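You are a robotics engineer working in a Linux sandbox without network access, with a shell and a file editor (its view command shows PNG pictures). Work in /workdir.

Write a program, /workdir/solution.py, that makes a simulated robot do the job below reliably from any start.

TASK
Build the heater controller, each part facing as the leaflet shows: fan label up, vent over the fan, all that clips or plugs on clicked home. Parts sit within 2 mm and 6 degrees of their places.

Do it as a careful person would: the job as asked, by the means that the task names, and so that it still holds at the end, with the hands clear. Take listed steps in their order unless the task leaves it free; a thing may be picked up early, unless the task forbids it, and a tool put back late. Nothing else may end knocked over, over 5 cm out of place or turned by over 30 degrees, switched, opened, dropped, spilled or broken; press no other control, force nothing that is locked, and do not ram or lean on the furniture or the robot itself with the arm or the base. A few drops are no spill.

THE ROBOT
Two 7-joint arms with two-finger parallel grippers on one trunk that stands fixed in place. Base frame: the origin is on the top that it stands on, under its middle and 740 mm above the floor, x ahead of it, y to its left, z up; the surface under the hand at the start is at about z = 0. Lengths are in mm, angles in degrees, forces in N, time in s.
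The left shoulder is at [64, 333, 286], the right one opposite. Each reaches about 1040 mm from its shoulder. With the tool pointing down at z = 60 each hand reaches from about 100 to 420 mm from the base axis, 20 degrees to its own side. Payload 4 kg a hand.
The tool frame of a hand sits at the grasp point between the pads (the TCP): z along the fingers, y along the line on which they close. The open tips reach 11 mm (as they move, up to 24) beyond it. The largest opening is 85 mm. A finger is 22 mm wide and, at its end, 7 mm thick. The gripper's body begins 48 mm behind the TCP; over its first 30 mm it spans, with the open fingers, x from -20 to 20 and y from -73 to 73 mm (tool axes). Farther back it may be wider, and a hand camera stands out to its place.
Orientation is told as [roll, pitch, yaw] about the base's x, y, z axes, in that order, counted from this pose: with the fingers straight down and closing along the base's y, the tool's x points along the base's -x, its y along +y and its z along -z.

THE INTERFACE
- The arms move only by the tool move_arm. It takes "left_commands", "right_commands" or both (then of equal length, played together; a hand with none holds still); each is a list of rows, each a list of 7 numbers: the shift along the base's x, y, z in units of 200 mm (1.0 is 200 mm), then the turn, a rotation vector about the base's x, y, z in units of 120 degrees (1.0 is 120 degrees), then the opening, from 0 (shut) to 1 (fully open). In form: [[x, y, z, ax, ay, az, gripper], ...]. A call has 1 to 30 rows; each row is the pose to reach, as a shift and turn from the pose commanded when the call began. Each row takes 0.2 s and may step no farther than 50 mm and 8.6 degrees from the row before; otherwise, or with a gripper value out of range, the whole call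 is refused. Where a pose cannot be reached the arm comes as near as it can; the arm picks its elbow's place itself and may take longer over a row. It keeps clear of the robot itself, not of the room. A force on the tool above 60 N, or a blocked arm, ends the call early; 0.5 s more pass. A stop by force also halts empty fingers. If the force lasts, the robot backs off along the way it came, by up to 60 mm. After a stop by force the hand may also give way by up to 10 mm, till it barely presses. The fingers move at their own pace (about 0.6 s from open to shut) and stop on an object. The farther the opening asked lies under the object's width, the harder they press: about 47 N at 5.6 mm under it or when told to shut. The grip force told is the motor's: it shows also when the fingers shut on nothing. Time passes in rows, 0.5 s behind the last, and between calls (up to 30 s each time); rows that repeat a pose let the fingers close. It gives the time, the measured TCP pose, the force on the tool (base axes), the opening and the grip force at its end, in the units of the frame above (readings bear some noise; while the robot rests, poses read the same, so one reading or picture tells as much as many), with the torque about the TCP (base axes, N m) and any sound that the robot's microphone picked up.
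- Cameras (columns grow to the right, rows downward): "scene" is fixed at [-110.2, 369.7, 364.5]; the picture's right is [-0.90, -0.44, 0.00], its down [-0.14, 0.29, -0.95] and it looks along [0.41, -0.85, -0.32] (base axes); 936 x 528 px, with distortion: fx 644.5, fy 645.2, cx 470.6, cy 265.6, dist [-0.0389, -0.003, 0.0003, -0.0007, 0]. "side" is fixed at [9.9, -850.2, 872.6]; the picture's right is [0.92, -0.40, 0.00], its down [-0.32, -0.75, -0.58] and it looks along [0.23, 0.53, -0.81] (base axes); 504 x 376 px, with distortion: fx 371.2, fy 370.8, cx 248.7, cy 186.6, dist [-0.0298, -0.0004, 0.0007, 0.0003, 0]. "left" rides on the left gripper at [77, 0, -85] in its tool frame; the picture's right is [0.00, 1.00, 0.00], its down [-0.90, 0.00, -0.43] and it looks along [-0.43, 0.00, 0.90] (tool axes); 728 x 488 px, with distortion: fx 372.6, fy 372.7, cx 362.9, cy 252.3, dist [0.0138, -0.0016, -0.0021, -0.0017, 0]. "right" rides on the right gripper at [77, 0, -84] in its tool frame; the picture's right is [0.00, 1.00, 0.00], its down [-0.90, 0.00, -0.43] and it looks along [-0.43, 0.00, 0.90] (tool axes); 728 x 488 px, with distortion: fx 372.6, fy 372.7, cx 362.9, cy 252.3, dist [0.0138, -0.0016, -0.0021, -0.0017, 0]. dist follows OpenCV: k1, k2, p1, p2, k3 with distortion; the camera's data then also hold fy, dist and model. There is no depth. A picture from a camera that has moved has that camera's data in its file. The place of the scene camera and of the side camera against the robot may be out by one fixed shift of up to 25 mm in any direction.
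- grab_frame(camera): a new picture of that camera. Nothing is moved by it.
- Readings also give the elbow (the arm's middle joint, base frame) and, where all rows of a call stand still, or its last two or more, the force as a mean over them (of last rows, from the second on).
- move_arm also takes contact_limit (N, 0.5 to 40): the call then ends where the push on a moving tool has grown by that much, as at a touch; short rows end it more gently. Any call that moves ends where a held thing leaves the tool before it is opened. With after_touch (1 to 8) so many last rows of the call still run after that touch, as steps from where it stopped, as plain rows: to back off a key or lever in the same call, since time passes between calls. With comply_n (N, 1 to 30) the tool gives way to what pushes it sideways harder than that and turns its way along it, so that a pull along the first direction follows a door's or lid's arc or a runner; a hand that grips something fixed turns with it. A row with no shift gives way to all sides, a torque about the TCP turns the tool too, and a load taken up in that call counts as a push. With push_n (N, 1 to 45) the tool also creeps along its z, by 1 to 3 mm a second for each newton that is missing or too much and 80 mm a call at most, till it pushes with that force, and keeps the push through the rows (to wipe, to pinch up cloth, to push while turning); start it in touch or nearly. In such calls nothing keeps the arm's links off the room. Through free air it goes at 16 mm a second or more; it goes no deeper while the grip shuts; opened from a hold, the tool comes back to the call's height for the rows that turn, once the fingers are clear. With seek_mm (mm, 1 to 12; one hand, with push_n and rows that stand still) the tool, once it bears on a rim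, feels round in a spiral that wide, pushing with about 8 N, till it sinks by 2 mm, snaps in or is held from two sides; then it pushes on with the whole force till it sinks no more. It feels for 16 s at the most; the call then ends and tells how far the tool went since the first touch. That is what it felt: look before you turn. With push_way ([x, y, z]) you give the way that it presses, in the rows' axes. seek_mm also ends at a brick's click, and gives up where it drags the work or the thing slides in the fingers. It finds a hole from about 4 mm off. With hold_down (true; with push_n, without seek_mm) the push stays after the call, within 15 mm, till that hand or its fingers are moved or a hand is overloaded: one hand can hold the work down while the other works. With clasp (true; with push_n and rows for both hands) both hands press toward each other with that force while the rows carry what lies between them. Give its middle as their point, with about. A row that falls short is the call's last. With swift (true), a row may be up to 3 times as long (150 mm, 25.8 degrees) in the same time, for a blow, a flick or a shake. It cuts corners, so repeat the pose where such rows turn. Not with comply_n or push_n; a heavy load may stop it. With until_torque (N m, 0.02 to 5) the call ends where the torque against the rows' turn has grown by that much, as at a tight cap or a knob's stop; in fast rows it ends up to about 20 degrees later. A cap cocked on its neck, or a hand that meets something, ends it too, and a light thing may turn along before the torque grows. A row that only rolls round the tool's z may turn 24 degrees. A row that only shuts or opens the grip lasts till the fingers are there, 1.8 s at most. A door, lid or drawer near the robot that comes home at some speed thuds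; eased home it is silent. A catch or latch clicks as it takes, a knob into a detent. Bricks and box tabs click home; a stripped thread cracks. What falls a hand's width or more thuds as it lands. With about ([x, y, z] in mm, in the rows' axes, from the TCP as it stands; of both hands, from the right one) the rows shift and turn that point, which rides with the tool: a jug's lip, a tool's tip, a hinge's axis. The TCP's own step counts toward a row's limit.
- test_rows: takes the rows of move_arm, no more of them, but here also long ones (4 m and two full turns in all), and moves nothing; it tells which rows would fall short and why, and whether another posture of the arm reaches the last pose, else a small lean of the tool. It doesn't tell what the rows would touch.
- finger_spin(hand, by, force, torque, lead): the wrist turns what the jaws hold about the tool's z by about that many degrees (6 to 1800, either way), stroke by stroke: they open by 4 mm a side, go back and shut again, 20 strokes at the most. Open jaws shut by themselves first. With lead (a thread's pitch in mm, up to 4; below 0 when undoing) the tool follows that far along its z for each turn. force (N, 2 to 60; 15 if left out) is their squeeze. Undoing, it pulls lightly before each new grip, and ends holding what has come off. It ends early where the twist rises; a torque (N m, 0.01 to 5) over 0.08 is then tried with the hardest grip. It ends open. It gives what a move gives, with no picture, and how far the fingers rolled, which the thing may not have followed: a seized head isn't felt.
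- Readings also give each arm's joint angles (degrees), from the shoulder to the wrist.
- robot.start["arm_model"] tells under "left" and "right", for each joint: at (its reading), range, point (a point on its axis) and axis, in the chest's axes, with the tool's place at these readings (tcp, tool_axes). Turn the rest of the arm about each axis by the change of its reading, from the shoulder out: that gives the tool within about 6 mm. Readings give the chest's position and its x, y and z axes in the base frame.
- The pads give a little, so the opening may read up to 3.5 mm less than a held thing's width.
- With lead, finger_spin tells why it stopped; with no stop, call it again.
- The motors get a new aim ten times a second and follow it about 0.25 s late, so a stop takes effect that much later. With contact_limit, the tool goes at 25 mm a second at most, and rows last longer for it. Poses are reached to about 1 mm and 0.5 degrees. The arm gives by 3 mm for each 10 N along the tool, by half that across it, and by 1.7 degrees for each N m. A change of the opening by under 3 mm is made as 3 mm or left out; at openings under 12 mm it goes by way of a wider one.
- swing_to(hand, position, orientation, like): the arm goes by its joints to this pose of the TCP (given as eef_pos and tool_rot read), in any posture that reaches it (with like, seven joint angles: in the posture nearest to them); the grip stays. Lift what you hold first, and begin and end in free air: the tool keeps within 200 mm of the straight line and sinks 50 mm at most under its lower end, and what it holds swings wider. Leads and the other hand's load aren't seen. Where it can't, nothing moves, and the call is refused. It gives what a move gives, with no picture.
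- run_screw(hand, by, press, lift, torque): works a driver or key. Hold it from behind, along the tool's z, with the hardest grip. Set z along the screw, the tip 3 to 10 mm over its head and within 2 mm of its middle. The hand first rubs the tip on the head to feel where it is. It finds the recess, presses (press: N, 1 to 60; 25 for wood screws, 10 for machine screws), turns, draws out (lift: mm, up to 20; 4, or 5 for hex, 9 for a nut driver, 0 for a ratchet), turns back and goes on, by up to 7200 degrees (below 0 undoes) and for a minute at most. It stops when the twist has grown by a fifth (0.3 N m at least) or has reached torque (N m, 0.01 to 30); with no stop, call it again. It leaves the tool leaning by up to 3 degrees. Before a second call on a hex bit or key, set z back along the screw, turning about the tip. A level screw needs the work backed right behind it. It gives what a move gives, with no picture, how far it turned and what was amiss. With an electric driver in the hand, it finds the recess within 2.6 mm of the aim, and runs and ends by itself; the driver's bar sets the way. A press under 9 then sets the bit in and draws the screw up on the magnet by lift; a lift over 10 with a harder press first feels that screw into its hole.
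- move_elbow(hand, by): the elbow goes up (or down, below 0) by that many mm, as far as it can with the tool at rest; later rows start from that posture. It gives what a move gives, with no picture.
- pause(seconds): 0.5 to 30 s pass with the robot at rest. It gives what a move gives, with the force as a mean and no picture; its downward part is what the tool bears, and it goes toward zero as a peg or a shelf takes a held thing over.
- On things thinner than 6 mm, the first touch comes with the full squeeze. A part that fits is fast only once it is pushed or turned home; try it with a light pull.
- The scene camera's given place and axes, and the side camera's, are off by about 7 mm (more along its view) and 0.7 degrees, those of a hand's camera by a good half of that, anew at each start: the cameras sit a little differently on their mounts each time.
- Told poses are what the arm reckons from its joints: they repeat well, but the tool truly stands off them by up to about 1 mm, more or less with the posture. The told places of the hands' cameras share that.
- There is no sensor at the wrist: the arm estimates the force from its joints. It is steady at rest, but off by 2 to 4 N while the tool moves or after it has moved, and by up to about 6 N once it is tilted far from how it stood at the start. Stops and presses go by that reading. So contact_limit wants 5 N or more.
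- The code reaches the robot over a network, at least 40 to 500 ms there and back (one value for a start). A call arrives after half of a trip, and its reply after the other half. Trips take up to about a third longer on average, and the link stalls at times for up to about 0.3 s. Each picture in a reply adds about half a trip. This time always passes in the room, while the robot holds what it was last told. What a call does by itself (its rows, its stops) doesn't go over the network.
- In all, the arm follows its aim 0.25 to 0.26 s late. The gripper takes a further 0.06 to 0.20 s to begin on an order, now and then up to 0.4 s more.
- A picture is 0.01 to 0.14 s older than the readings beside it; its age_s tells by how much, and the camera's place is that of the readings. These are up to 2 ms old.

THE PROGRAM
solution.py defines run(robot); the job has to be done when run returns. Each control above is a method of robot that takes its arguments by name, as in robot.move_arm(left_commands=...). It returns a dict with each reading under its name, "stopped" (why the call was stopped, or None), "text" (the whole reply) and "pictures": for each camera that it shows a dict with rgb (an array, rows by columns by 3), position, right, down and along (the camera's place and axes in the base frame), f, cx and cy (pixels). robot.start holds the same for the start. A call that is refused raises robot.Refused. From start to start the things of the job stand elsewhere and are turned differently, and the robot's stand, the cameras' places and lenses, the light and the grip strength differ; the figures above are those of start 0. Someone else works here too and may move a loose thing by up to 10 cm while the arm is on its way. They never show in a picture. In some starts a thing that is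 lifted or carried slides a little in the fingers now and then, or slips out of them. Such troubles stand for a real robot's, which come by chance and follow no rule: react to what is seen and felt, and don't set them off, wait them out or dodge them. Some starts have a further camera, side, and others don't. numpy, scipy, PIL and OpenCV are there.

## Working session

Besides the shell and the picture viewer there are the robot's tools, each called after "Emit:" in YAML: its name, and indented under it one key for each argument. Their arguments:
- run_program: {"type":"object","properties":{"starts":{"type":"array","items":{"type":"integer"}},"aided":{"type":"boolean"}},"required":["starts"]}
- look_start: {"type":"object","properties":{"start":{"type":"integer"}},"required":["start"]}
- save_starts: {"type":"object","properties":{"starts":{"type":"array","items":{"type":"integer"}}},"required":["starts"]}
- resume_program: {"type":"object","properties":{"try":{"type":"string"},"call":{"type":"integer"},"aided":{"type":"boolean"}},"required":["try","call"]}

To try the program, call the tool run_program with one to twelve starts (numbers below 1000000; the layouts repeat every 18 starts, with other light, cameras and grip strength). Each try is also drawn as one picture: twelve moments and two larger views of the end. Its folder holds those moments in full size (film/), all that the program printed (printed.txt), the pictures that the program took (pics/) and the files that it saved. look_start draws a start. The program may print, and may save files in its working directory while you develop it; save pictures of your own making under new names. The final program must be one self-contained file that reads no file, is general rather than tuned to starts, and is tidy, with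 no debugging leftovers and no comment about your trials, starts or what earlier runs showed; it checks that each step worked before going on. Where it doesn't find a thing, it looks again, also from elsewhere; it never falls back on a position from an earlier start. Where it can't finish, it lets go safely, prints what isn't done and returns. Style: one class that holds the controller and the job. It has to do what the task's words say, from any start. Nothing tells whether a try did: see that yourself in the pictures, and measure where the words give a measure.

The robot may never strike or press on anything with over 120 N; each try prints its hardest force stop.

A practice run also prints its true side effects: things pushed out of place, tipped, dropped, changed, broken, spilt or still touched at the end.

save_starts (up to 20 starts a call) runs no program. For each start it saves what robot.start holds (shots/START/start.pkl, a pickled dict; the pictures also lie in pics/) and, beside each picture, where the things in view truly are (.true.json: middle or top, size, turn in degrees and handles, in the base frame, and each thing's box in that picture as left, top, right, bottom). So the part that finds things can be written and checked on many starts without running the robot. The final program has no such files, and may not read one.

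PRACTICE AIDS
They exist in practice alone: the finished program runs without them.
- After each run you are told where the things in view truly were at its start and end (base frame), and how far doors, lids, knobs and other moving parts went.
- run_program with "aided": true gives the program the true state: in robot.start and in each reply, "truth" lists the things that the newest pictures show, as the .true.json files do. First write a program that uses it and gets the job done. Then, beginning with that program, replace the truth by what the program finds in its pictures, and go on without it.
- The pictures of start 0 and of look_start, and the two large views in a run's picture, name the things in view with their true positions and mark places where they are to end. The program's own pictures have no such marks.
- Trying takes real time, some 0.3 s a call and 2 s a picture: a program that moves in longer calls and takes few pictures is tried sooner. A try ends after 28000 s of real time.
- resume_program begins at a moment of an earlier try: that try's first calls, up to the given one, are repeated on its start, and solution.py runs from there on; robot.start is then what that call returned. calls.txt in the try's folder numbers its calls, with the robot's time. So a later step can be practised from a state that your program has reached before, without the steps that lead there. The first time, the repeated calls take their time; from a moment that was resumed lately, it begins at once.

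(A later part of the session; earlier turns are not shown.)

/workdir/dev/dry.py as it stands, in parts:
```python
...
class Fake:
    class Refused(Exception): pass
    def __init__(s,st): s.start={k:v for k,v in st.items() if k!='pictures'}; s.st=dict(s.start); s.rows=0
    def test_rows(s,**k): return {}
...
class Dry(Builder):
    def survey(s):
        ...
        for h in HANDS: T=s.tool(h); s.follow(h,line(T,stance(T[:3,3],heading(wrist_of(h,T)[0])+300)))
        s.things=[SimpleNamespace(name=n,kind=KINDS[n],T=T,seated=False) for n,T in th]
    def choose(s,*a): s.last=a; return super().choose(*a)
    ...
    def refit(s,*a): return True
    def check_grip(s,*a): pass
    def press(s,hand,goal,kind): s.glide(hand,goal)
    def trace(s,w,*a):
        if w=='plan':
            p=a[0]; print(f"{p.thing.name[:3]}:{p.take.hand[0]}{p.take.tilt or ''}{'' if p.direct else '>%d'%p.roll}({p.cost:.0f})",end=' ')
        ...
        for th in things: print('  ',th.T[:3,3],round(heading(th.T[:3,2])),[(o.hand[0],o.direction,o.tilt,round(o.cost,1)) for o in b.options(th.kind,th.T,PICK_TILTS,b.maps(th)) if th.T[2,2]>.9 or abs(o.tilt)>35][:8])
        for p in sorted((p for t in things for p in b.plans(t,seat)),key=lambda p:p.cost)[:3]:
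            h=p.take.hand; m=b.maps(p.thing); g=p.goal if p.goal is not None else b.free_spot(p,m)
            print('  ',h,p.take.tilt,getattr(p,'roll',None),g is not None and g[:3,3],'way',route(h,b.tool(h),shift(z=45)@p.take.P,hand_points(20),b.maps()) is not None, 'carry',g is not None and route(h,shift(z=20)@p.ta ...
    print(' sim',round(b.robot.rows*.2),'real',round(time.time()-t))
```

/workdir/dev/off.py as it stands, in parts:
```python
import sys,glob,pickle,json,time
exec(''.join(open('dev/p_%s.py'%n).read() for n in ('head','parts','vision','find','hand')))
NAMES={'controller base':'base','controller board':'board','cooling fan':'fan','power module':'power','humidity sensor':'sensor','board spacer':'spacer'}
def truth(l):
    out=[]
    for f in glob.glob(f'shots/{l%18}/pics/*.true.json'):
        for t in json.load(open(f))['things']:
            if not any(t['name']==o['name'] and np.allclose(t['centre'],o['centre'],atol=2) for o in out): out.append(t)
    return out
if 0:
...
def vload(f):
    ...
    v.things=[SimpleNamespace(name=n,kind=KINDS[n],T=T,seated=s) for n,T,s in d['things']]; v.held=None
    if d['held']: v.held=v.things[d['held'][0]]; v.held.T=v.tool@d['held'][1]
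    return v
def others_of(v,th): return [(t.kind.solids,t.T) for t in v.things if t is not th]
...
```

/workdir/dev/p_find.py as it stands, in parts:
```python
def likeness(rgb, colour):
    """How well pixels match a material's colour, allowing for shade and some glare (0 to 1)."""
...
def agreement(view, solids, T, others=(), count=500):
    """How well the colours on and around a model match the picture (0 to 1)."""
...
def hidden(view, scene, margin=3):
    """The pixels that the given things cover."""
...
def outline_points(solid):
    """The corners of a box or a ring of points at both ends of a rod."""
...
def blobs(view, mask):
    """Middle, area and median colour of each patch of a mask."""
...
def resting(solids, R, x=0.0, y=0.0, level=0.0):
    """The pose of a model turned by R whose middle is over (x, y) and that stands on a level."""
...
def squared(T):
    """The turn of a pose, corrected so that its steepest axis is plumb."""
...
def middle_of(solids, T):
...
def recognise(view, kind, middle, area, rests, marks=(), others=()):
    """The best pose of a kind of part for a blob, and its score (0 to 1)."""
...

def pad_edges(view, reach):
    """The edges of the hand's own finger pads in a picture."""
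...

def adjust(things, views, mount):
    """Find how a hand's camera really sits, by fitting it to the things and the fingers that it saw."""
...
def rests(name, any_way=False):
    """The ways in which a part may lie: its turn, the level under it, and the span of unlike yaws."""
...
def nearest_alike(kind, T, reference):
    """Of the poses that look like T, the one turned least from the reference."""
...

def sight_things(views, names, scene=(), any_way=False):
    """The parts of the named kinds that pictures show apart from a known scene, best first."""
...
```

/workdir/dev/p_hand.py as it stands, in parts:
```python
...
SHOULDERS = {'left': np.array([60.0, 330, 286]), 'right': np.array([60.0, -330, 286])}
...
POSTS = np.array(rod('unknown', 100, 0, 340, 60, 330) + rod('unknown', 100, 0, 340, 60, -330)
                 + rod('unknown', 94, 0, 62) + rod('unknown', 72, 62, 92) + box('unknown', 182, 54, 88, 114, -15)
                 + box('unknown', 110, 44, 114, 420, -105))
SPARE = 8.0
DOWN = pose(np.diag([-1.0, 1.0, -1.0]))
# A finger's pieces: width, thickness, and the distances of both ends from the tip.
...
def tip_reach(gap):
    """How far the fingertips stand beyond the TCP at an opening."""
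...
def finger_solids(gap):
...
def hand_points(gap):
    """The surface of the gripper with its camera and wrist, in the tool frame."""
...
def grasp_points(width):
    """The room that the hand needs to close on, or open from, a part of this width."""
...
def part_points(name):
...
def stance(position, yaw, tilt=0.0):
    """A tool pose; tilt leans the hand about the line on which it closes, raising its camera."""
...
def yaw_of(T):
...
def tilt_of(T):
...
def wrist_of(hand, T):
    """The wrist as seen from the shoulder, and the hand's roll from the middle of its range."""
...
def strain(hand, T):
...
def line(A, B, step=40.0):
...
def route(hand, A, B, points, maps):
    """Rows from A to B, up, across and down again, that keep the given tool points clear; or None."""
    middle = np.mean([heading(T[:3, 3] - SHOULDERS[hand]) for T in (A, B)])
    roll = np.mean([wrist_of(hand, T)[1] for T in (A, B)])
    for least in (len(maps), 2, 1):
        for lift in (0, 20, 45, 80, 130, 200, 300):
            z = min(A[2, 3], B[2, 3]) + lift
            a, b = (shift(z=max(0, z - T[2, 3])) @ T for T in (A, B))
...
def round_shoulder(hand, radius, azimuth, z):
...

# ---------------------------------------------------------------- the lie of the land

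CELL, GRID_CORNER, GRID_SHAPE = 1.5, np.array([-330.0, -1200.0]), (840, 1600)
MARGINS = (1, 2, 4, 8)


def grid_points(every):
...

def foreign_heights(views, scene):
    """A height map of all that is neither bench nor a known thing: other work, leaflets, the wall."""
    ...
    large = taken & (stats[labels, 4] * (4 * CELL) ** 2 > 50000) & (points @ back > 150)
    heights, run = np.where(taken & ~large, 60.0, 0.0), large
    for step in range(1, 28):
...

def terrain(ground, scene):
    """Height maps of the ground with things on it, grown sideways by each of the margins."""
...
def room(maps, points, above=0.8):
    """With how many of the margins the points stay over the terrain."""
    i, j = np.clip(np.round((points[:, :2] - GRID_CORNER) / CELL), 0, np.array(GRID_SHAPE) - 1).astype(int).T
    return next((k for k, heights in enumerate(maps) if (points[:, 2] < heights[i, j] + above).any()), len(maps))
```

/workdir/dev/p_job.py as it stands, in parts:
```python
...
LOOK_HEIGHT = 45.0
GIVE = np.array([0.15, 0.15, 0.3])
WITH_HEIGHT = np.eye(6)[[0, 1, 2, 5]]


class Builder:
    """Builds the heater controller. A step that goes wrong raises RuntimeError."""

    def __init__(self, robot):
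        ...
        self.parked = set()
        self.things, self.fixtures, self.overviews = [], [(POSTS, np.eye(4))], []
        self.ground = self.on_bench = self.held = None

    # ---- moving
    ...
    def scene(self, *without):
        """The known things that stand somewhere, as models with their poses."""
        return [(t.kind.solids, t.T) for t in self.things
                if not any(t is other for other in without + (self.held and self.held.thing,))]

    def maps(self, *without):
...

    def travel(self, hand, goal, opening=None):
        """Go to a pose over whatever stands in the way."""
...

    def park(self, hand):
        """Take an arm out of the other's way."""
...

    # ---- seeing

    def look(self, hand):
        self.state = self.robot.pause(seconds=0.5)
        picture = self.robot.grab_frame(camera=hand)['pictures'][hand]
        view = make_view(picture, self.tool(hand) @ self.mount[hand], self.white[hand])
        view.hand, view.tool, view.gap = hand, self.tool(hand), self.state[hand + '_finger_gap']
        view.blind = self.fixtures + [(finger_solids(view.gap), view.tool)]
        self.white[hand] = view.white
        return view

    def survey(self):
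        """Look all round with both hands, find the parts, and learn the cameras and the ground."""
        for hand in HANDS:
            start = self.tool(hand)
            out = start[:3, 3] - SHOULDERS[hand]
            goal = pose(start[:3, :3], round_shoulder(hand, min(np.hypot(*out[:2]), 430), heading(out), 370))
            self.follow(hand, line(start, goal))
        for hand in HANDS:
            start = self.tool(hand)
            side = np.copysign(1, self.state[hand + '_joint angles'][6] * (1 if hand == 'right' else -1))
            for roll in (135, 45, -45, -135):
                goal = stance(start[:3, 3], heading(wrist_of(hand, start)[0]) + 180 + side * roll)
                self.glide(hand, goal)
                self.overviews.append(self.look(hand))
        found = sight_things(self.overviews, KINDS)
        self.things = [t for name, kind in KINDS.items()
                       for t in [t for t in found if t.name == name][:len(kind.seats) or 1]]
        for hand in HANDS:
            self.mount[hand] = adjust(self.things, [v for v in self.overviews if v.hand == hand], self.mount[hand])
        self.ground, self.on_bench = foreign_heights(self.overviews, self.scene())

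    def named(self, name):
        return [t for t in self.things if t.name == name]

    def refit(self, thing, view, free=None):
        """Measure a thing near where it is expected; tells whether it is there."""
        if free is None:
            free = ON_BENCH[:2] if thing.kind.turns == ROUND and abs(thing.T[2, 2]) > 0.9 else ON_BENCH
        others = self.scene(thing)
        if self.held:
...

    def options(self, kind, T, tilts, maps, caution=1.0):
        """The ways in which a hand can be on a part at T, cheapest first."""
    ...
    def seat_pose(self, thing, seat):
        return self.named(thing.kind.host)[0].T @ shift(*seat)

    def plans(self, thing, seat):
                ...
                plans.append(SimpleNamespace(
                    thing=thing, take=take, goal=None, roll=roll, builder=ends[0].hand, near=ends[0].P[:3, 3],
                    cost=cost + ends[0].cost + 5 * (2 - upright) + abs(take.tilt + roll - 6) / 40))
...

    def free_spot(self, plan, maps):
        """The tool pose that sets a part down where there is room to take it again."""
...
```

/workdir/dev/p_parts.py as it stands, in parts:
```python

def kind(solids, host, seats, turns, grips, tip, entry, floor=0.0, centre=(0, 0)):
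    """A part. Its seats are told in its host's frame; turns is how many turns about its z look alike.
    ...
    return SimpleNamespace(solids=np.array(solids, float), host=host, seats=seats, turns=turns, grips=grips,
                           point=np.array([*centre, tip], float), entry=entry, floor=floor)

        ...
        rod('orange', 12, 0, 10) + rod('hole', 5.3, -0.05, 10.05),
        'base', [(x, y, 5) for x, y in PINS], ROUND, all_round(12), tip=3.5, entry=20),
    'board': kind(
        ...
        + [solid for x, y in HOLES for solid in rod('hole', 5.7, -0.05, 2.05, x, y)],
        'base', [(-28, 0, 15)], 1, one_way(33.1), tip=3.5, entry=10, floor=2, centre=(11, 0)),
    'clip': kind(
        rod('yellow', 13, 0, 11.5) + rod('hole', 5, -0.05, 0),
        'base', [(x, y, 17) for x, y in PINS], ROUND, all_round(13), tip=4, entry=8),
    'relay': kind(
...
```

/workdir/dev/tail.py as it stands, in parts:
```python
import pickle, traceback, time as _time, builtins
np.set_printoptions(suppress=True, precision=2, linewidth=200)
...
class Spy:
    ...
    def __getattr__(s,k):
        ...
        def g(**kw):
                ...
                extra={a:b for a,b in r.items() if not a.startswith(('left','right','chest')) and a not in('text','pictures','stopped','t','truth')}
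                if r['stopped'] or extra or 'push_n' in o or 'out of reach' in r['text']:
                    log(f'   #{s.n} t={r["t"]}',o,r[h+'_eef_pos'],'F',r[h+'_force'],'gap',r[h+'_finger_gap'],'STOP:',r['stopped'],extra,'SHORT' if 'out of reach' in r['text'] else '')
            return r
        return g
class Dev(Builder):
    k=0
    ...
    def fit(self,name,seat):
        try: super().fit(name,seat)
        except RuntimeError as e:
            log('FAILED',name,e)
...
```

View /tmp/a.png

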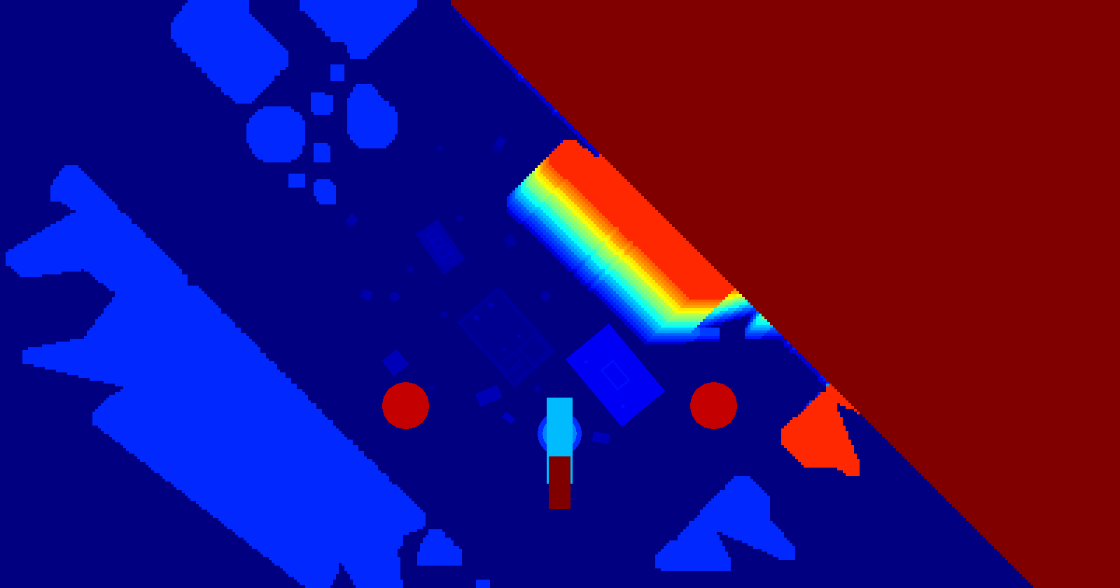

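```bash
cd /workdir
cp dev/p_job.py /tmp/p_job_old.py
python3 - <<'EOF'
p='/workdir/dev/p_job.py'; s=open(p).read()
head=s[:s.index("    def park(")]
options=s[s.index("    def options("):s.index("    def free_spot(")]
head=head.replace('''WITH_HEIGHT = np.eye(6)[[0, 1, 2, 5]]
''','''WITH_HEIGHT = np.eye(6)[[0, 1, 2, 5]]
# Where to aim, along and across the fingers, when a part does not go in at once.
PROBES = [(0, 0), (0.9, 0), (-0.9, 0), (0, 0.9), (0, -0.9), (1.8, 0), (-1.8, 0)]
# Forces: a part rests in its seat; it is stuck on the rim; the fingers still hold it; the firmest press.
SEATED, STUCK, HELD, FIRM = 9.0, 14.0, 26.0, 49.0
''').replace("GIVE = np.array([0.15, 0.15, 0.3])\n","")
head=head.replace('''        self.things, self.fixtures, self.overviews = [], [(POSTS, np.eye(4))], []
        self.ground = self.on_bench = self.held = None
''','''        self.things, self.fixtures = [], [(POSTS, np.eye(4))]
        self.last_seen = {}
        self.ground = self.on_bench = self.held = None
''')
head=head.replace('''        """The known things that stand somewhere, as models with their poses."""
        return [(t.kind.solids, t.T) for t in self.things
                if not any(t is other for other in without + (self.held and self.held.thing,))]
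''','''        """The known things that stand somewhere, as models with their poses."""
        return [(t.kind.solids, t.T) for t in self.things if not any(t is other for other in without)]
''')
a=head.index("    def travel(")
head=head[:a]+'''    def way_to(self, hand, goal, opening=0.0):
        points = hand_points(round(max(self.state[hand + '_finger_gap'], opening)))
        if self.held and self.held.hand == hand:
            points = np.r_[points, apply(self.held.T, part_points(self.held.name))]
        return route(hand, self.tool(hand), goal, points, self.maps())

    def travel(self, hand, goal, opening=None):
        """Go to a pose over whatever stands in the way."""
        poses = self.way_to(hand, goal, opening or 0)
        if poses is None:
            raise RuntimeError(f'no free way for the {hand} hand')
        if opening is not None:
            self.grip[hand] = opening
        self.follow(hand, poses)

    def park(self, hand):
        """Take an arm as far out of the other's way as the room allows."""
        roll = np.clip(wrist_of(hand, self.tool(hand))[1], -90, 90)
        for azimuth in () if hand in self.parked else (90, 65, 40, 15, -10, -25, -40, -55):
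            azimuth *= 1 if hand == 'left' else -1
            poses = self.way_to(hand, stance(round_shoulder(hand, 300, azimuth, 320), azimuth + 180 + roll))
            if poses and self.can_follow(hand, poses):
                self.follow(hand, poses)
                break
        self.parked.add(hand)

    def push(self, hand, goal, entry, force):
        """Feel the way down to a pose, press till a snap or a force, and take the load off again.
        Gives the height that is left and whether it snapped."""
        start, rest = self.tool(hand)[:3, 3], self.force(hand)
        asked, load, height, snapped = np.zeros(3), np.zeros(3), start[2] - goal[2, 3], False
        while not snapped and height > -4 and load[2] < (STUCK if height > max(entry - 2.5, 3) else force):
            free = load[2] < 3 and 2 < height < entry - 2.5
            step = np.append(0.1 * load[:2] * (np.hypot(*load[:2]) > 3), -min(height + 1, 8) if free else -2.2)
            if not self.play(hand, [shift(*step) @ self.tool(hand)]):
                raise RuntimeError(f'the {hand} arm was stopped: {self.state["stopped"]}')
            asked += step
            load, height = self.force(hand) - rest, self.tool(hand)[2, 3] - goal[2, 3]
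            snapped = any(sound in str(self.state.get('heard')) for sound in ('snap', 'click'))
            self.trace('step', height, load, self.state.get('heard'))
            if asked[2] < -entry - 70:
                break
        lag = asked - (self.tool(hand)[:3, 3] - start)
        self.play(hand, line(self.tool(hand), shift(*-lag) @ self.tool(hand), 6))
        self.trace('pushed', hand, goal, rest)
        return height, snapped

'''
seeing='''    # ---- seeing

    def look(self, hand):
        self.state = self.robot.pause(seconds=0.5)
        picture = self.robot.grab_frame(camera=hand)['pictures'][hand]
        view = make_view(picture, self.tool(hand) @ self.mount[hand], self.white[hand])
        view.hand, view.tool, view.gap = hand, self.tool(hand), self.state[hand + '_finger_gap']
        view.blind = self.fixtures + [(finger_solids(view.gap), view.tool)]
        if self.held:
            view.blind.append((self.held.kind.solids, self.tool(self.held.hand) @ self.held.T))
        self.white[hand] = view.white
        return view

    def survey(self):
        """Look all round with both hands, find the parts, and learn the cameras and the ground."""
        views = []
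        for hand in HANDS:
            start = self.tool(hand)
            out = start[:3, 3] - SHOULDERS[hand]
            self.glide(hand, pose(start[:3, :3], round_shoulder(hand, min(np.hypot(*out[:2]), 430), heading(out), 370)))
        for hand in HANDS:
            start = self.tool(hand)
            side = np.copysign(1, self.state[hand + '_joint angles'][6] * (1 if hand == 'right' else -1))
            for roll in (135, 45, -45, -135):
                self.glide(hand, stance(start[:3, 3], heading(wrist_of(hand, start)[0]) + 180 + side * roll))
                views.append(self.look(hand))
        found = sight_things(views, KINDS)
        self.things = [t for name, kind in KINDS.items()
                       for t in [t for t in found if t.name == name][:len(kind.seats) or 1]]
        for hand in HANDS:
            self.mount[hand] = adjust(self.things, [v for v in views if v.hand == hand], self.mount[hand])
        self.ground, self.on_bench = foreign_heights(views, self.scene())
        for base in self.loose('base'):
            base.seated = True

    def loose(self, name):
        return [t for t in self.things if t.name == name and not t.seated]

    def seated(self, name=None):
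        return [t for t in self.things if t.seated and name in (None, t.name)]

    def forget(self, thing):
        self.things = [t for t in self.things if t is not thing]
        self.last_seen[thing.name] = thing.T[:3, 3]

    def assembly(self):
        """What is built so far, as one model in the frame of the controller's base."""
        frame = inverse(self.seated('base')[0].T)
        return np.concatenate([t.kind.solids + np.r_[(frame @ t.T)[:3, 3], np.zeros(5)] for t in self.seated()])

    def move_assembly(self, T):
        motion = T @ inverse(self.seated('base')[0].T)
        for thing in self.seated():
            thing.T = motion @ thing.T

    def refit(self, thing, view):
        """Measure a loose part near where it is expected; tells whether it is there."""
        free = ON_BENCH[:2] if thing.kind.turns == ROUND and abs(thing.T[2, 2]) > 0.9 else ON_BENCH
        score, T = locate(view, thing.kind.solids, thing.T, self.scene(thing), free)
        self.trace('refit', thing.name, view, thing.kind.solids, thing.T, T, self.scene(thing), score)
        if score > 0.4:
            thing.T = T
        return score > 0.4

    def refit_assembly(self, view, host='base'):
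        """Measure what is built, and then the host of the next part; tells whether it is there."""
        solids, base, others = self.assembly(), self.seated('base')[0], self.scene(*self.seated())
        score, T = locate(view, solids, base.T, others)
        raised, _ = refine(view, solids, T, others, (2.5, 2), WITH_HEIGHT)
        self.trace('refit', 'assembly', view, solids, base.T, raised, others, score)
        if score < 0.4:
            return False
        self.move_assembly(raised if abs(raised[2, 3]) < 2 else T)
        for thing in self.seated(host) if host != 'base' else ():
            T, quality = refine(view, thing.kind.solids, thing.T, self.scene(thing), (2.5, 2))
            self.trace('refit', host, view, thing.kind.solids, thing.T, T, self.scene(thing), quality)
            if quality > 0.4 and apart(T, thing.T)[0] < 1.2:
                thing.T = T
        return True

    def is_foreign(self, point):
        i, j = cells(point)
        return self.ground[i, j] > 0 or not self.on_bench[i // 4, j // 4]

    def notice(self, view):
        """Take note of parts that lie where none was known; tells whether there are any."""
        names = [name for name, kind in KINDS.items() if len(self.seated(name)) < len(kind.seats)]
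        found = [t for t in sight_things([view], names, self.scene(), True, self.is_foreign) if t.score > 0.5]
        self.things += found
        self.trace('noticed', found, view)
        return bool(found)

    def look_at(self, point, height, used):
        """A picture of a place from above, with the hand turned unlike the used yaws; or None."""
        choices = []
        for hand in [self.held.hand] if self.held else HANDS:
            for yaw in range(0, 360, 20):
                for back in (0, 70, 140) if all(abs(wrap(yaw - other)) > 70 for other in used) else ():
                    P = stance((*point[:2], height), yaw) @ shift(back)
                    cost = (strain(hand, P) + back / 60 + 2 * (hand in self.parked)
                            + abs(wrist_of(hand, P)[1] - wrist_of(hand, self.tool(hand))[1]) / 200)
                    choices.append((cost, hand, yaw, P))
        maps = self.maps()
        choices = [c for c in choices if np.isfinite(c[0]) and room(maps, apply(c[3], hand_points(60)), 12) > 2]
        for _, hand, yaw, P in sorted(choices, key=lambda c: c[0])[:8]:
            self.park(HANDS[hand == 'left'])
            poses = self.way_to(hand, P, 0 if self.held else 60)
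            if poses and self.can_follow(hand, poses):
                if not self.held:
                    self.grip[hand] = 60.0
                self.follow(hand, poses)
                used.append(yaw)
                return self.look(hand)
        return None

    def views_round(self, point, height):
        """Pictures of a place from several sides, and then of the bench ever farther from it."""
        spots = grid_points(4)[self.on_bench & (self.ground[2::4, 2::4] == 0)]
        spots = spots[np.min([np.linalg.norm((spots - s)[:, :2], axis=1) for s in SHOULDERS.values()], axis=0) < 750]
        spots = spots[np.linalg.norm(spots - point, axis=1).argsort()]
        for count in (3,) + (2,) * 14:
            used = []
            for _ in range(count):
                view = self.look_at(point, height, used)
                if view:
                    yield view
            spots = spots[np.linalg.norm((spots - point)[:, :2], axis=1) > 0.9 * height]
            if not len(spots):
                break
            point, height = spots[0], max(height, 240)

    def search(self, name):
        """Look for a loose part, first where it was last."""
        kind = KINDS[name]
        start = self.last_seen.get(name, np.mean([t.T[:3, 3] for t in self.things], axis=0))
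        for view in self.views_round(start, 150 + np.ptp(bounds(kind.solids), axis=0).max() / 2):
            self.notice(view)
            if not self.loose(name):
                found = sight_by_colour(view, name, self.scene())[:1]
                self.trace('noticed', found, view)
                self.things += [t for t in found if t.score > (0.72 if self.is_foreign(t.T[:3, 3]) else 0.45)]
            if self.loose(name):
                for thing in self.loose(name):
                    self.ground = cleared(self.ground, thing.kind.solids, thing.T)
                return
        raise RuntimeError(f'no {name} is to be seen')

    def search_assembly(self):
        model, base = SimpleNamespace(solids=self.assembly()), self.seated('base')[0]
        others = self.scene(*self.seated())
        for view in self.views_round(base.T[:3, 3], 280):
            if self.refit_assembly(view):
                return
            for middle, area in blobs(view, ~view.bench & ~hidden(view, view.blind + others)):
                score, T = recognise(view, model, middle, area, rests('base'), (), others)
                if score > 0.45:
                    self.move_assembly(T)
                    return
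        raise RuntimeError('the base is not to be seen')

    def trace(self, *_):
        pass

    # ---- planning

'''
options=options.replace("self.named(thing.kind.host)[0].T @ shift(*seat)","self.seated(thing.kind.host)[0].T @ shift(*seat)")
options=options.replace("goal=None, roll=roll, builder=ends[0].hand, near=ends[0].P[:3, 3],","goal=None, roll=roll, then=ends[0],")
rest='''    def free_spot(self, held, tilt, start, maps, then=None):
        """The tool pose that sets a part down where there is room to take it again."""
        solids, hand = held.kind.solids, held.hand
        points, heights = grid_points(4), maps[0][2::4, 2::4]
        size = np.linalg.norm(np.ptp(bounds(solids), axis=0)) / 2
        clear, wide = (4 * CELL * cv2.distanceTransform((self.on_bench & (heights < limit)).astype(np.uint8),
                                                        cv2.DIST_L2, 5) - size for limit in (1, 70))
        merit = np.minimum(clear, 55) / 8 + np.minimum(wide, 150) / 40
        for user, P in [(hand, start)] + ([(then.hand, then.P)] if then else []):
            reach = np.linalg.norm((points - SHOULDERS[user])[..., :2], axis=2)
            merit -= np.linalg.norm(points - P[:3, 3], axis=2) / 300 + np.maximum(np.abs(reach - 470) - 140, 0) / 8
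        merit[clear < 12 - 0.3 * size] = -np.inf
        best = (np.inf, None)
        for _ in range(10):
            spot = np.unravel_index(merit.argmax(), merit.shape)
            for yaw in range(0, 360, 20):
                P = stance((0, 0, 0), yaw, tilt)
                P = shift(*(points[spot] - middle_of(solids, P @ held.T))[:2]) @ touching_down(P, held)
                cost = (strain(hand, P) + CRAMPED[room(maps, apply(P, grasp_points(held.width)))] - merit[spot]
                        + abs(wrist_of(hand, P)[1] - wrist_of(hand, start)[1]) / 200)
                if cost < best[0] and room(maps, apply(shift(z=2) @ P @ held.T, part_points(held.name))) < 4:
                    cost = np.inf
                if cost < best[0] and (P @ held.T)[2, 2] < 0.9:
                    cost += min((o.cost for o in self.options(held.kind, P @ held.T, (-39, 51), maps)
                                 if any(roll for roll, _ in rolls(o, P @ held.T))), default=np.inf)
                best = min(best, (cost, P), key=lambda b: b[0])
            merit[np.linalg.norm(points - points[spot], axis=2) < 40] = -np.inf
        return best[1]

    def choose(self, things, seat):
        """The cheapest plan for any of these parts that an arm can really carry out."""
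        failed = []
        for plan in sorted((p for t in things for p in self.plans(t, seat)), key=lambda p: p.cost):
            thing, take, hand = plan.thing, plan.take, plan.take.hand
            plan.direct = plan.goal is not None
            ends = [take.P] + [plan.goal] * plan.direct
            if len(failed) > 30 or any(
                    (hand, len(ends)) == (other, len(tried)) and all(np.less(apart(A, B), 25).all() for A, B in zip(ends, tried))
                    for other, tried in failed):
                continue
            failed.append((hand, ends))
            maps = self.maps(thing)
            plan.held = SimpleNamespace(name=thing.name, kind=thing.kind, hand=hand, width=take.width,
                                        T=inverse(take.P) @ thing.T)
            if not plan.direct:
                plan.goal = self.free_spot(plan.held, take.tilt + plan.roll, take.P, maps, plan.then)
            if plan.goal is None:
                continue
            load = np.r_[hand_points(round(take.width)), apply(plan.held.T, part_points(thing.name))]
            way = self.way_to(hand, shift(z=LOOK_HEIGHT) @ take.P, take.width + SPARE)
            carry = way and route(hand, shift(z=20) @ take.P, shift(z=thing.kind.entry + 14) @ plan.goal, load, maps)
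            if carry:
                self.park(HANDS[hand == 'left'])
                if self.can_follow(hand, way + [take.P] * 4 + carry + [plan.goal] * 4):
                    return plan
        raise RuntimeError('no way to take it there')

    # ---- handling

    def pick(self, plan):
        """Look at the part from close by, and take it if all is as the plan has it."""
        thing, take, held, hand = plan.thing, plan.take, plan.held, plan.take.hand
        self.travel(hand, shift(z=LOOK_HEIGHT) @ take.P, take.width + SPARE)
        view = self.look(hand)
        there = self.refit(thing, view)
        if not there:
            self.forget(thing)
        P = thing.T @ inverse(held.T)
        if self.notice(view) or not there or np.greater(apart(P, take.P), 7).any():
            return False
        self.glide(hand, shift(z=25) @ P)
        self.glide(hand, P, exact=True, contact_limit=15)
        off = inverse(self.tool(hand)) @ P
        held.T = twist(np.r_[off[:3, 3], rotation_vector(off)] * [1, 0, 1, 0, 1, 0]) @ held.T
        self.set_grip(hand, 0)
        if thing.name == 'board' and thing.T[2, 3] > 6 and len(self.fixtures) == 1:
            self.fixtures.append((BOARD_REST, thing.T))
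        self.forget(thing)
        self.held = held
        if not self.is_gripped():
            raise RuntimeError('the fingers did not close on it')
        self.glide(hand, shift(z=20) @ P)
        return True

    def is_gripped(self):
        return -4.5 < self.state[self.held.hand + '_finger_gap'] - self.held.width < 1.5

    def check_hold(self, view):
        """See that the part is still as the fingers took it."""
        if not self.is_gripped():
            raise RuntimeError('it is no longer in the fingers')
        self.trace('held', view)

    def let_go(self, T, seated=False):
        """Open the fingers from a part that stands at T, and rise."""
        held, self.held = self.held, None
        thing = SimpleNamespace(name=held.name, kind=held.kind, T=T, seated=seated)
        self.things.append(thing)
        self.set_grip(held.hand, held.width + SPARE - 2)
        self.glide(held.hand, shift(z=LOOK_HEIGHT) @ self.tool(held.hand))
        return thing

    def set_down(self, goal):
        held, solids = self.held, self.held.kind.solids
        self.travel(held.hand, shift(z=30) @ goal)
        view = self.look(held.hand)
        self.check_hold(view)
        if self.notice(view):
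            raise RuntimeError('something lies near the free spot')
        self.glide(held.hand, shift(z=4) @ touching_down(goal, held))
        self.glide(held.hand, shift(z=-0.3) @ touching_down(goal, held))
        T = self.tool(held.hand) @ held.T
        self.let_go(resting(solids, squared(T), *middle_of(solids, T)[:2]))

    def insert(self, plan, seat):
        held, hand, kind = self.held, self.held.hand, self.held.kind
        self.travel(hand, shift(z=kind.entry + 14) @ plan.goal)
        for along, across in PROBES:
            view = self.look(hand)
            self.check_hold(view)
            if not self.refit_assembly(view, kind.host):
                self.search_assembly()
                raise RuntimeError('the base was not where it had been')
            goal = self.seat_pose(held, seat) @ turn('z', plan.spin) @ inverse(held.T)
            goal = shift(*(turn('z', yaw_of(goal))[:2, :2] @ (along, across))) @ goal
            self.glide(hand, shift(z=kind.entry + 8) @ goal)
            self.glide(hand, shift(z=kind.entry + 2.5) @ goal, exact=True)
            self.trace('aim', hand, goal)
            height, snapped = self.push(hand, goal, kind.entry, HELD if kind.snaps else SEATED)
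            if snapped or height < max(kind.entry - 2.5, 3):
                return self.let_go(self.seat_pose(held, seat), True), snapped
            self.glide(hand, shift(z=kind.entry + 14) @ goal)
        raise RuntimeError('it does not go in')

    def press_home(self, thing, hand):
        """Press on a part with the shut fingers; tells whether it snapped."""
        above = apply(thing.T, (0, 0, 100))
        top = above - (0, 0, cast(thing.kind.solids, thing.T, above, np.array([[0, 0, -1.0]]))[0][0])
        tilt = tilt_of(self.tool(hand))
        goal = stance(top, yaw_of(self.tool(hand)), tilt) @ shift(np.clip(2 * tilt, -8, 8), 0, -tip_reach(0))
        self.set_grip(hand, 0)
        self.glide(hand, shift(z=12) @ goal)
        self.glide(hand, shift(z=3) @ goal, exact=True)
        _, snapped = self.push(hand, goal, 8, FIRM)
        self.glide(hand, shift(z=35) @ goal)
        return snapped

    def sits_right(self, thing, view):
        """Whether a picture shows a part in its seat."""
        if not self.refit_assembly(view):
            return False
        T, quality = refine(view, thing.kind.solids, thing.T, self.scene(thing), (6, 3, 2),
                            ON_BENCH[:2] if thing.kind.turns == ROUND else ON_BENCH, True)
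        score = agreement(view, thing.kind.solids, T, self.scene(thing))
        self.trace('seated', thing, view, T, quality, score)
        return True

    def recover(self):
        """After trouble: rise, and put down what is still held or note where it was lost."""
        held = self.held
        if held and not self.is_gripped():
            self.held, self.last_seen[held.name] = None, self.tool(held.hand)[:3, 3]
            self.set_grip(held.hand, max(self.state[held.hand + '_finger_gap'] + 4, held.width + 4))
        for hand in HANDS:
            if self.tool(hand)[2, 3] < 130:
                self.play(hand, line(self.tool(hand), shift(z=45) @ self.tool(hand)))
        if self.held:
            start = self.tool(held.hand)
            upright = squared(start @ held.T) @ inverse(held.T)
            goal = self.free_spot(held, tilt_of(upright), start, self.maps())
            if goal is None:
                raise RuntimeError('there is no free spot for it')
            self.set_down(goal)

    def try_to_fit(self, name, seat):
        """One step toward filling a seat; tells whether it is filled."""
        if not self.loose(name):
            self.search(name)
        plan = self.choose(self.loose(name), seat)
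        self.trace('plan', plan)
        if not self.pick(plan):
            return False
        if not plan.direct:
            self.set_down(plan.goal)
            return False
        thing, snapped = self.insert(plan, seat)
        self.sits_right(thing, self.look(plan.take.hand))
        if thing.kind.snaps and not snapped:
            self.press_home(thing, plan.take.hand)
        return True

    def fit(self, name, seat):
        trouble = None
        for _ in range(14):
            try:
                if trouble:
                    self.recover()
                    trouble = None
                if self.try_to_fit(name, seat):
                    return
            except RuntimeError as error:
                trouble = error
                self.trace('TROUBLE', error)
        raise RuntimeError(f'the {name}: {trouble or "it keeps getting away"}')

    def build(self):
        self.survey()
        for name, kind in KINDS.items():
            for seat in kind.seats:
                self.fit(name, seat)


def run(robot):
    Builder(robot).build()
'''
open(p,'w').write(head+seeing+options+rest)

p='/workdir/dev/p_hand.py'; s=open(p).read()
s=s.replace('''    middle = np.mean([heading(T[:3, 3] - SHOULDERS[hand]) for T in (A, B)])
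''','''    if room(maps, apply(shift(z=15) @ B, points)) < 1:
        return None
    # Longer ways lead over the height of any part, for one may have been moved.
    far = np.linalg.norm((A - B)[:2, 3]) > 40
    lowest = max(min(A[2, 3], B[2, 3]), far * max(OVER_PARTS - (points @ T[2, :3]).min() for T in (A, B)))
    middle = np.mean([heading(T[:3, 3] - SHOULDERS[hand]) for T in (A, B)])
''').replace("z = min(A[2, 3], B[2, 3]) + lift","z = lowest + lift").replace("SPARE = 8.0\n","SPARE, OVER_PARTS = 8.0, 56.0\n")
s=s.replace('''    i, j = np.clip(np.round((points[:, :2] - GRID_CORNER) / CELL), 0, np.array(GRID_SHAPE) - 1).astype(int).T
''','''    i, j = cells(points)
''').replace('''def foreign_heights(''','''def cells(points):
    return np.clip(np.round((points[..., :2] - GRID_CORNER) / CELL), 0, np.array(GRID_SHAPE) - 1).astype(int).T


def foreign_heights(''').replace('''def terrain(''','''def cleared(ground, solids, T):
    """The ground without the low heap, if there is one, that has turned out to be this part."""
    _, labels, stats, _ = cv2.connectedComponentsWithStats((ground == LOW_HEAP).astype(np.uint8))
    label = labels[tuple(cells(middle_of(solids, T)))]
    small = stats[label, 4] * CELL ** 2 < (np.ptp(bounds(solids), axis=0).max() + 60) ** 2
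    return np.where((labels == label) & bool(label and small), np.float32(0), ground)


def terrain(''').replace("np.where(taken & ~large, 60.0, 0.0)","np.where(taken & ~large, LOW_HEAP, 0.0)").replace("MARGINS = (1, 2, 4, 8)\n","MARGINS = (1, 2, 4, 8)\nLOW_HEAP = 60.0\n")
s=s.replace('''# ---------------------------------------------------------------- the lie''','''def touching_down(P, held):
    """A tool pose, raised or lowered till the held part or a finger is at the bench."""
    low = min(apply(P @ held.T, np.concatenate([outline_points(s) for s in held.kind.solids]))[:, 2].min(),
              apply(P, grasp_points(held.width))[:, 2].min() - 1.2)
    return shift(z=-low) @ P


# ---------------------------------------------------------------- the lie''')
open(p,'w').write(s)

p='/workdir/dev/p_find.py'; s=open(p).read()
s=s.replace('''def pad_edges(''','''def locate(view, solids, T, others, free=ON_BENCH):
    """The score and the pose of a model that stands within about a centimetre of T."""
    best = (0.0, T)
    for x, y in ((0, 0), (6, 0), (-6, 0), (0, 6), (0, -6)):
        U, quality = refine(view, solids, shift(*(turn('z', heading(T[:3, 1]))[:2, :2] @ (x, y))) @ T, others,
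                            (12, 6, 3, 2), free)
        best = max(best, (np.sqrt(quality) * agreement(view, solids, U, others), U), key=lambda b: b[0])
        if best[0] > 0.6:
            break
    return best


def pad_edges(''')
a=s.index("def sight_things(")
s=s[:a]+'''def sight_things(views, names, scene=(), any_way=False, is_foreign=None):
    """The parts of the named kinds that pictures show apart from a known scene, best first."""
    sightings, things = [], []
    for view in views:
        for middle, area in blobs(view, ~view.bench & ~hidden(view, view.blind + list(scene), 3 + 4 * any_way)):
            if rays(view, middle)[2] < -0.3 and not (is_foreign and is_foreign(on_level(view, middle, 8))):
                for name in names:
                    score, T = recognise(view, KINDS[name], middle, area, rests(name, any_way), (), scene)
                    if score > 0.3:
                        sightings.append((score, name, view, T))
    for score, name, view, T in sorted(sightings, key=lambda s: -s[0]):
        kind = KINDS[name]
        middle = middle_of(kind.solids, T)
        same = [t for t in things if np.linalg.norm(middle_of(t.kind.solids, t.T) - middle) < 28]
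        if not same:
            things.append(SimpleNamespace(name=name, kind=kind, T=T, score=score, seated=False,
                                          sightings=[(score, view, T)]))
        elif same[0].name == name:
            T = nearest_alike(kind, T, same[0].T)
            if apart(T, same[0].T)[1] < 15:
                same[0].sightings.append((score, view, T))
    return things


def sight_by_colour(view, name, scene):
    """Parts of one kind that show by their colour, also on top of other things; best first."""
    kind, things = KINDS[name], []
    mark = int(max(kind.solids, key=lambda s: s[3:6].prod())[7])
    alike = [(solids[solids[:, 7] == mark], T) for solids, T in scene + view.blind]
    mask = np.maximum(*(likeness(view.rgb, colour) for colour in PALETTE[2 * mark:2 * mark + 2])) > 0.5
    for middle, area in blobs(view, mask & ~view.bench & ~hidden(view, alike + view.blind)):
        level = max(0.0, view.T[2, 3] + rays(view, middle)[2] * render(view, scene, middle[None])[0][0])
        if rays(view, middle)[2] < -0.5 and level < 60:
            ways = [(R, max(level, own), span) for R, own, span in rests(name, True)]
            score, T = recognise(view, kind, middle, area, ways, (mark,), scene)
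            if score > 0.3:
                things.append(SimpleNamespace(name=name, kind=kind, T=T, score=score, seated=False))
    return sorted(things, key=lambda t: -t.score)
'''
open(p,'w').write(s)

p='/workdir/dev/p_parts.py'; s=open(p).read()
s=s.replace("floor=0.0, centre=(0, 0)):","floor=0.0, centre=(0, 0), snaps=True):").replace("entry=entry, floor=floor)","entry=entry, floor=floor, snaps=snaps)")
s=s.replace("tip=3.5, entry=20)","tip=3.5, entry=18.5, snaps=False)").replace("tip=3.5, entry=10, floor=2, centre=(11, 0))","tip=3.5, entry=8.5, floor=2, centre=(11, 0), snaps=False)").replace("all_round(13), tip=4, entry=8","all_round(13), tip=4, entry=6.5")
open(p,'w').write(s)

p='/workdir/dev/tail.py'; s=open(p).read()
a=s.index("class Dev(")
s=s[:a].replace("if r['stopped'] or extra or","extra.pop('heard',0) if getattr(s,'quiet',0) else 0\n                if r['stopped'] or extra or").replace("'STOP:',r['stopped'],extra,","'STOP:',str(r['stopped'])[:110],extra.get('heard',''),")+'''def slim(t): return SimpleNamespace(name=t.name,T=t.T,seated=t.seated)
class Dev(Builder):
    k=0; steps=[]; done=0; skip=0
    def look(self,hand):
        v=super().look(hand); Dev.k+=1; v.k=Dev.k
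        p=dict(self.robot.pic); p['rgb']=cv2.imencode('.png',p['rgb'])[1]
        pickle.dump(dict(pic=p,state={k:x for k,x in self.state.items() if k not in('pictures','arm_model')},hand=hand,mount=self.mount,white=v.white,fixtures=self.fixtures,
            things=[(t.name,t.T,t.seated) for t in self.things],held=self.held and (self.held.name,self.held.T,self.held.width)),open(f'v{v.k:03d}.pkl','wb'))
        return v
    def survey(self):
        if RESUME:
            d=pickle.load(open(RESUME,'rb')); Dev.skip=d.pop('done'); self.ground,self.on_bench=pickle.load(open(os.path.dirname(RESUME)+'/ground.pkl','rb')); vars(self).update(d)
            for t in self.things: t.kind=KINDS[t.name]
        else:
            super().survey()
            log('survey',' '.join(f'{t.name[:3]}{t.score:.2f}' for t in self.things)); log({h:x6(inverse(twist(np.r_[77,0,-84.5,-19.983,-20.003,88.43]))@m) for h,m in self.mount.items()})
        pickle.dump((self.ground,self.on_bench),open('ground.pkl','wb'))
    if RESUME:
        def __init__(self,robot):
            self.robot,self.state=robot,robot.pause(seconds=.5); self.held=None
    def fit(self,name,seat):
        Dev.done+=1
        if Dev.done<=Dev.skip: return
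        d={k:v for k,v in vars(self).items() if k not in('robot','state','ground','on_bench','things')}; d['things']=[slim(t) for t in self.things]; d['done']=Dev.done-1
        pickle.dump(d,open(f's{self.robot.n:04d}.pkl','wb')); log(f'== {name} #{self.robot.n} t={self.state["t"]} real={_time.time()-T0:.0f}')
        super().fit(name,seat)
    def push(self,*a):
        self.robot.quiet=1
        try: return super().push(*a)
        finally: self.robot.quiet=0
    def save(self,tag,v,solids,T,others): cv2.imwrite(f'o{v.k:03d}_{tag}.png',_draw(v,solids,T,others,shaded=tag in('held','seated'))[...,::-1])
    def trace(self,what,*a):
        if what=='refit':
            name,v,solids,T0,T,others,s=a; log(f'  v{v.k} refit {name} s={s:.2f} d',T[:3,3]-T0[:3,3],round(float(rotation_vector(T@inverse(T0))[2]),2),'z',T[2,3].round(2)); self.save(name,v,solids,T,others)
        elif what=='plan':
            p=a[0]; t=p.take; log(f' PLAN #{self.robot.n} {p.thing.name} {t.hand} dir={t.direction} tilt={t.tilt} cost={p.cost:.1f}','direct spin %d'%p.spin if p.direct else 'stage roll %d'%p.roll,t.P[:3,3].round(),'->',p.goal[:3,3].round())
        elif what=='noticed':
            for t in a[0]: log(f'  v{a[1].k} NOTICED {t.name} {t.score:.2f}',t.T[:3,3].round(),'up',t.T[2,:3].round(1)); self.save('noticed',a[1],t.kind.solids,t.T,self.scene(t))
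        elif what=='held':
            v=SimpleNamespace(**vars(a[0])); v.blind=v.blind[:-1]; th=self.held; H=v.tool; T0=H@th.T; R=H[:3,:3]; Z=np.zeros(3); out=[]
            ax=[np.r_[R[:,0],Z],np.r_[R[:,1],Z],np.r_[R[:,2],Z],np.r_[Z,R[:,1]],np.r_[Z,R[:,0]],np.r_[Z,R[:,2]]]
            for idx in ((0,1),(0,1,2,3,5)):
                T,q=refine(v,th.kind.solids,T0,self.scene(),(8,4,2.5,2),np.array([ax[i] for i in idx]),True)
                out+=[f'q={q:.2f}',R.T@(T[:3,3]-T0[:3,3])]
                if len(idx)==2: self.save('held',v,th.kind.solids,T,self.scene())
            log(f'  v{v.k} held {th.name}',*out,(R.T@rotation_vector(T@inverse(T0)))[1:],'gap',v.gap)
        elif what=='seated':
            th,v,T,q,s=a; log(f'  v{v.k} seated {th.name} q={q:.2f} a={s:.2f}',T[:3,3]-th.T[:3,3],round(float(rotation_vector(T@inverse(th.T))[2]),1)); self.save('seated',v,th.kind.solids,T,self.scene(th))
        elif what=='aim': Dev.steps=[str((self.tool(a[0])-a[1])[:2,3])]
        elif what=='step':
            h,f,heard=a; Dev.steps.append(f'{h:.1f}:{f[2]:.0f}'+('' if np.hypot(*f[:2])<4 else f'({f[0]:.0f},{f[1]:.0f})')+(f'<{heard}>' if heard else ''))
        elif what=='pushed':
            h,g,rest=a; log('  push',*Dev.steps,'| left',(self.tool(h)-g)[:3,3],(self.force(h)-rest).round()); Dev.steps=[]
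        else: log(' ',what,*a)
T0=_time.time()
def run(robot):
    b=Dev(Spy(robot))
    try: b.build()
    except Exception: log(traceback.format_exc())
    log('END t',b.state['t'],'real',round(_time.time()-T0),'calls',b.robot.n)
'''
s=s.replace("import pickle,","RESUME=None\nimport os, pickle,")
open(p,'w').write(s)
open('/workdir/dev/build.py','w').write('''import sys
src=''.join(open('/workdir/dev/p_%s.py'%n).read() for n in ('head','parts','vision','find','hand','job'))
for t in sys.argv[1:]:
    if t.endswith('.pkl'): src=src.replace('RESUME=None','RESUME=%r'%('/workdir/'+t))
    else: src+='\\n\\n'+open('/workdir/dev/%s.py'%t).read()
open('/workdir/solution.py','w').write(src)
''')
p='/workdir/dev/dry.py'; s=open(p).read()
s=s.replace("for n,T in th]","for n,T in th]; s.things[0].seated=True").replace("    def check_grip(s,*a): pass\n    def press(s,hand,goal,kind): s.glide(hand,goal)\n","    def refit_assembly(s,*a): return True\n    def notice(s,*a): return False\n    def is_gripped(s): return True\n    def sits_right(s,*a): return True\n    def check_hold(s,*a): pass\n    def push(s,hand,goal,*a): s.glide(hand,goal); return 0,True\n    def park(s,h):\n        was=h in s.parked; super().park(h)\n        if not was: print(f'[{h[0]}{heading(s.tool(h)[:3,3]-SHOULDERS[h]):.0f}]',end=' ')\n")
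s=s.replace("        if w=='plan':","        if w=='TROUBLE': raise KeyError(a[0])\n        if w=='plan':").replace("except RuntimeError as e:","except KeyError as e:")
s=s[:s.index("        for p in sorted((p for t")]+s[s.index("    print(' sim'"):]
open(p,'w').write(s)
p='/workdir/dev/off.py'; s=open(p).read()
s=s.replace("    if d['held']: v.held=v.things[d['held'][0]]; v.held.T=v.tool@d['held'][1]\n","    if d['held'] and isinstance(d['held'][0],str): v.held=SimpleNamespace(name=d['held'][0],kind=KINDS[d['held'][0]],T=v.tool@d['held'][1])\n    elif d['held']: v.held=v.things[d['held'][0]]; v.held.T=v.tool@d['held'][1]\n")
open(p,'w').write(s)
EOF
sed -i "s/s.start={k:v for k,v in st.items() if k!='pictures'}/s.start=dict(st)/" dev/dry.py; ls /tmp/world*; (python3 dev/dry.py 0 2 4 & python3 dev/dry.py 1 8 3; wait) 2>&1 | tail -30
```

```text
/tmp/world0.pkl
/tmp/world1.pkl
/tmp/world10.pkl
/tmp/world12.pkl
/tmp/world14.pkl
/tmp/world2.pkl
/tmp/world3.pkl
/tmp/world4.pkl
/tmp/world6.pkl
/tmp/world8.pkl
0: [l90] spa:r(1) [r-90] spa:l(1) spa:l18(4) spa:l18(4) [l90] boa:r(1) cli:r(0) [r-90] cli:l(1) [l90] cli:r(1) cli:r-32(6) rel:r>0(11) rel:r-39>90(7) rel:r(0) [r-90] rel:l>0(12) rel:l-39>90(8) [l90] rel:r(2) rad:r(1) plu:r-45>90(8) plu:r(1) fan:r(0) sen:r-18(3) pow:r(1) hoo:r(0) dis:r(0) kno:r-6(1) kno:r-12(2)  sim 451 real 12
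2: [l90] spa:r(0) spa:r(0) [r25] spa:l(1) FAIL RuntimeError('no spacer is to be seen')
  seat [209.5  85.6   5. ] []
   [611.8 257.8   0.1] 0 [('l', 255, 0, np.float64(0.0)), ('l', 270, 0, np.float64(0.0)), ('l', 240, 0, np.float64(0.0)), ('l', 285, 0, np.float64(0.0)), ('l', 225, 0, np.float64(0.0)), ('l', 300, 0, np.float64(0.0)), ('l', 210, 0, np.float64(0.1)), ('l', 315, 0, np.float64(0.1))]
 sim 174 real 5
4: [r-90] spa:l(1) spa:l(1) spa:l(1) spa:l-6(2) boa:l(0) cli:l(1) cli:l(0) cli:l(1) cli:l(1) rel:l-45>90(7) rel:l(0) [l90] rel:r-45>90(10) rel:r(2) rad:r(3) [r-90] plu:l-25>0(13) plu:l-39>90(8) plu:l(2) [l90] fan:r-32(6) sen:r-6(1) [r-90] pow:l6(3) [l90] hoo:r(1) dis:r(1) kno:r(0) kno:r-6(1)  sim 431 real 11
1: [l90] spa:r(1) spa:r(2) spa:r-6(2) spa:r-18(4) boa:r-6(2) cli:r(0) cli:r(1) cli:r-12(3) cli:r-12(3) rel:r-45>90(7) rel:r(0) rel:r>0(11) rel:r-39>90(8) rel:r(2) rad:r-25(5) [r-90] plu:l-45>90(9) [l90] plu:r12(4) fan:r-12(3) sen:r-18(3) pow:r-25(5) hoo:r-6(1) dis:r-6(2) kno:r(1) kno:r-18(4)  sim 406 real 12
8: [l90] spa:r(0) [r25] spa:l(1) spa:l(1) spa:l(1) boa:l(0) cli:l(0) cli:l(1) cli:l(1) cli:l(0) rel:l-45>90(7) rel:l(0) rel:l-39>90(8) rel:l6(2) [l90] rad:r(2) plu:r45>-90(8) plu:r(2) fan:r(0) sen:r(0) pow:r(0) hoo:r(1) [r25] dis:l(1) [l90] kno:r(1) kno:r(0)  sim 370 real 11
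3: [l90] spa:r(1) spa:r(1) [r-90] spa:l-12(3) spa:l-6(2) boa:l-6(2) cli:l(1) cli:l(0) [l90] cli:r(1) cli:r(1) [r-90] rel:l-45>90(8) rel:l(0) rel:l>0(11) rel:l-45>90(8) rel:l(2) rad:l-6(4) [l90] plu:r-39>90(8) plu:r(1) fan:r(0) sen:r(0) [r-90] pow:l-12(5) [l90] hoo:r(1) dis:r(0) kno:r(0) kno:r-6(1)  sim 463 real 16
```

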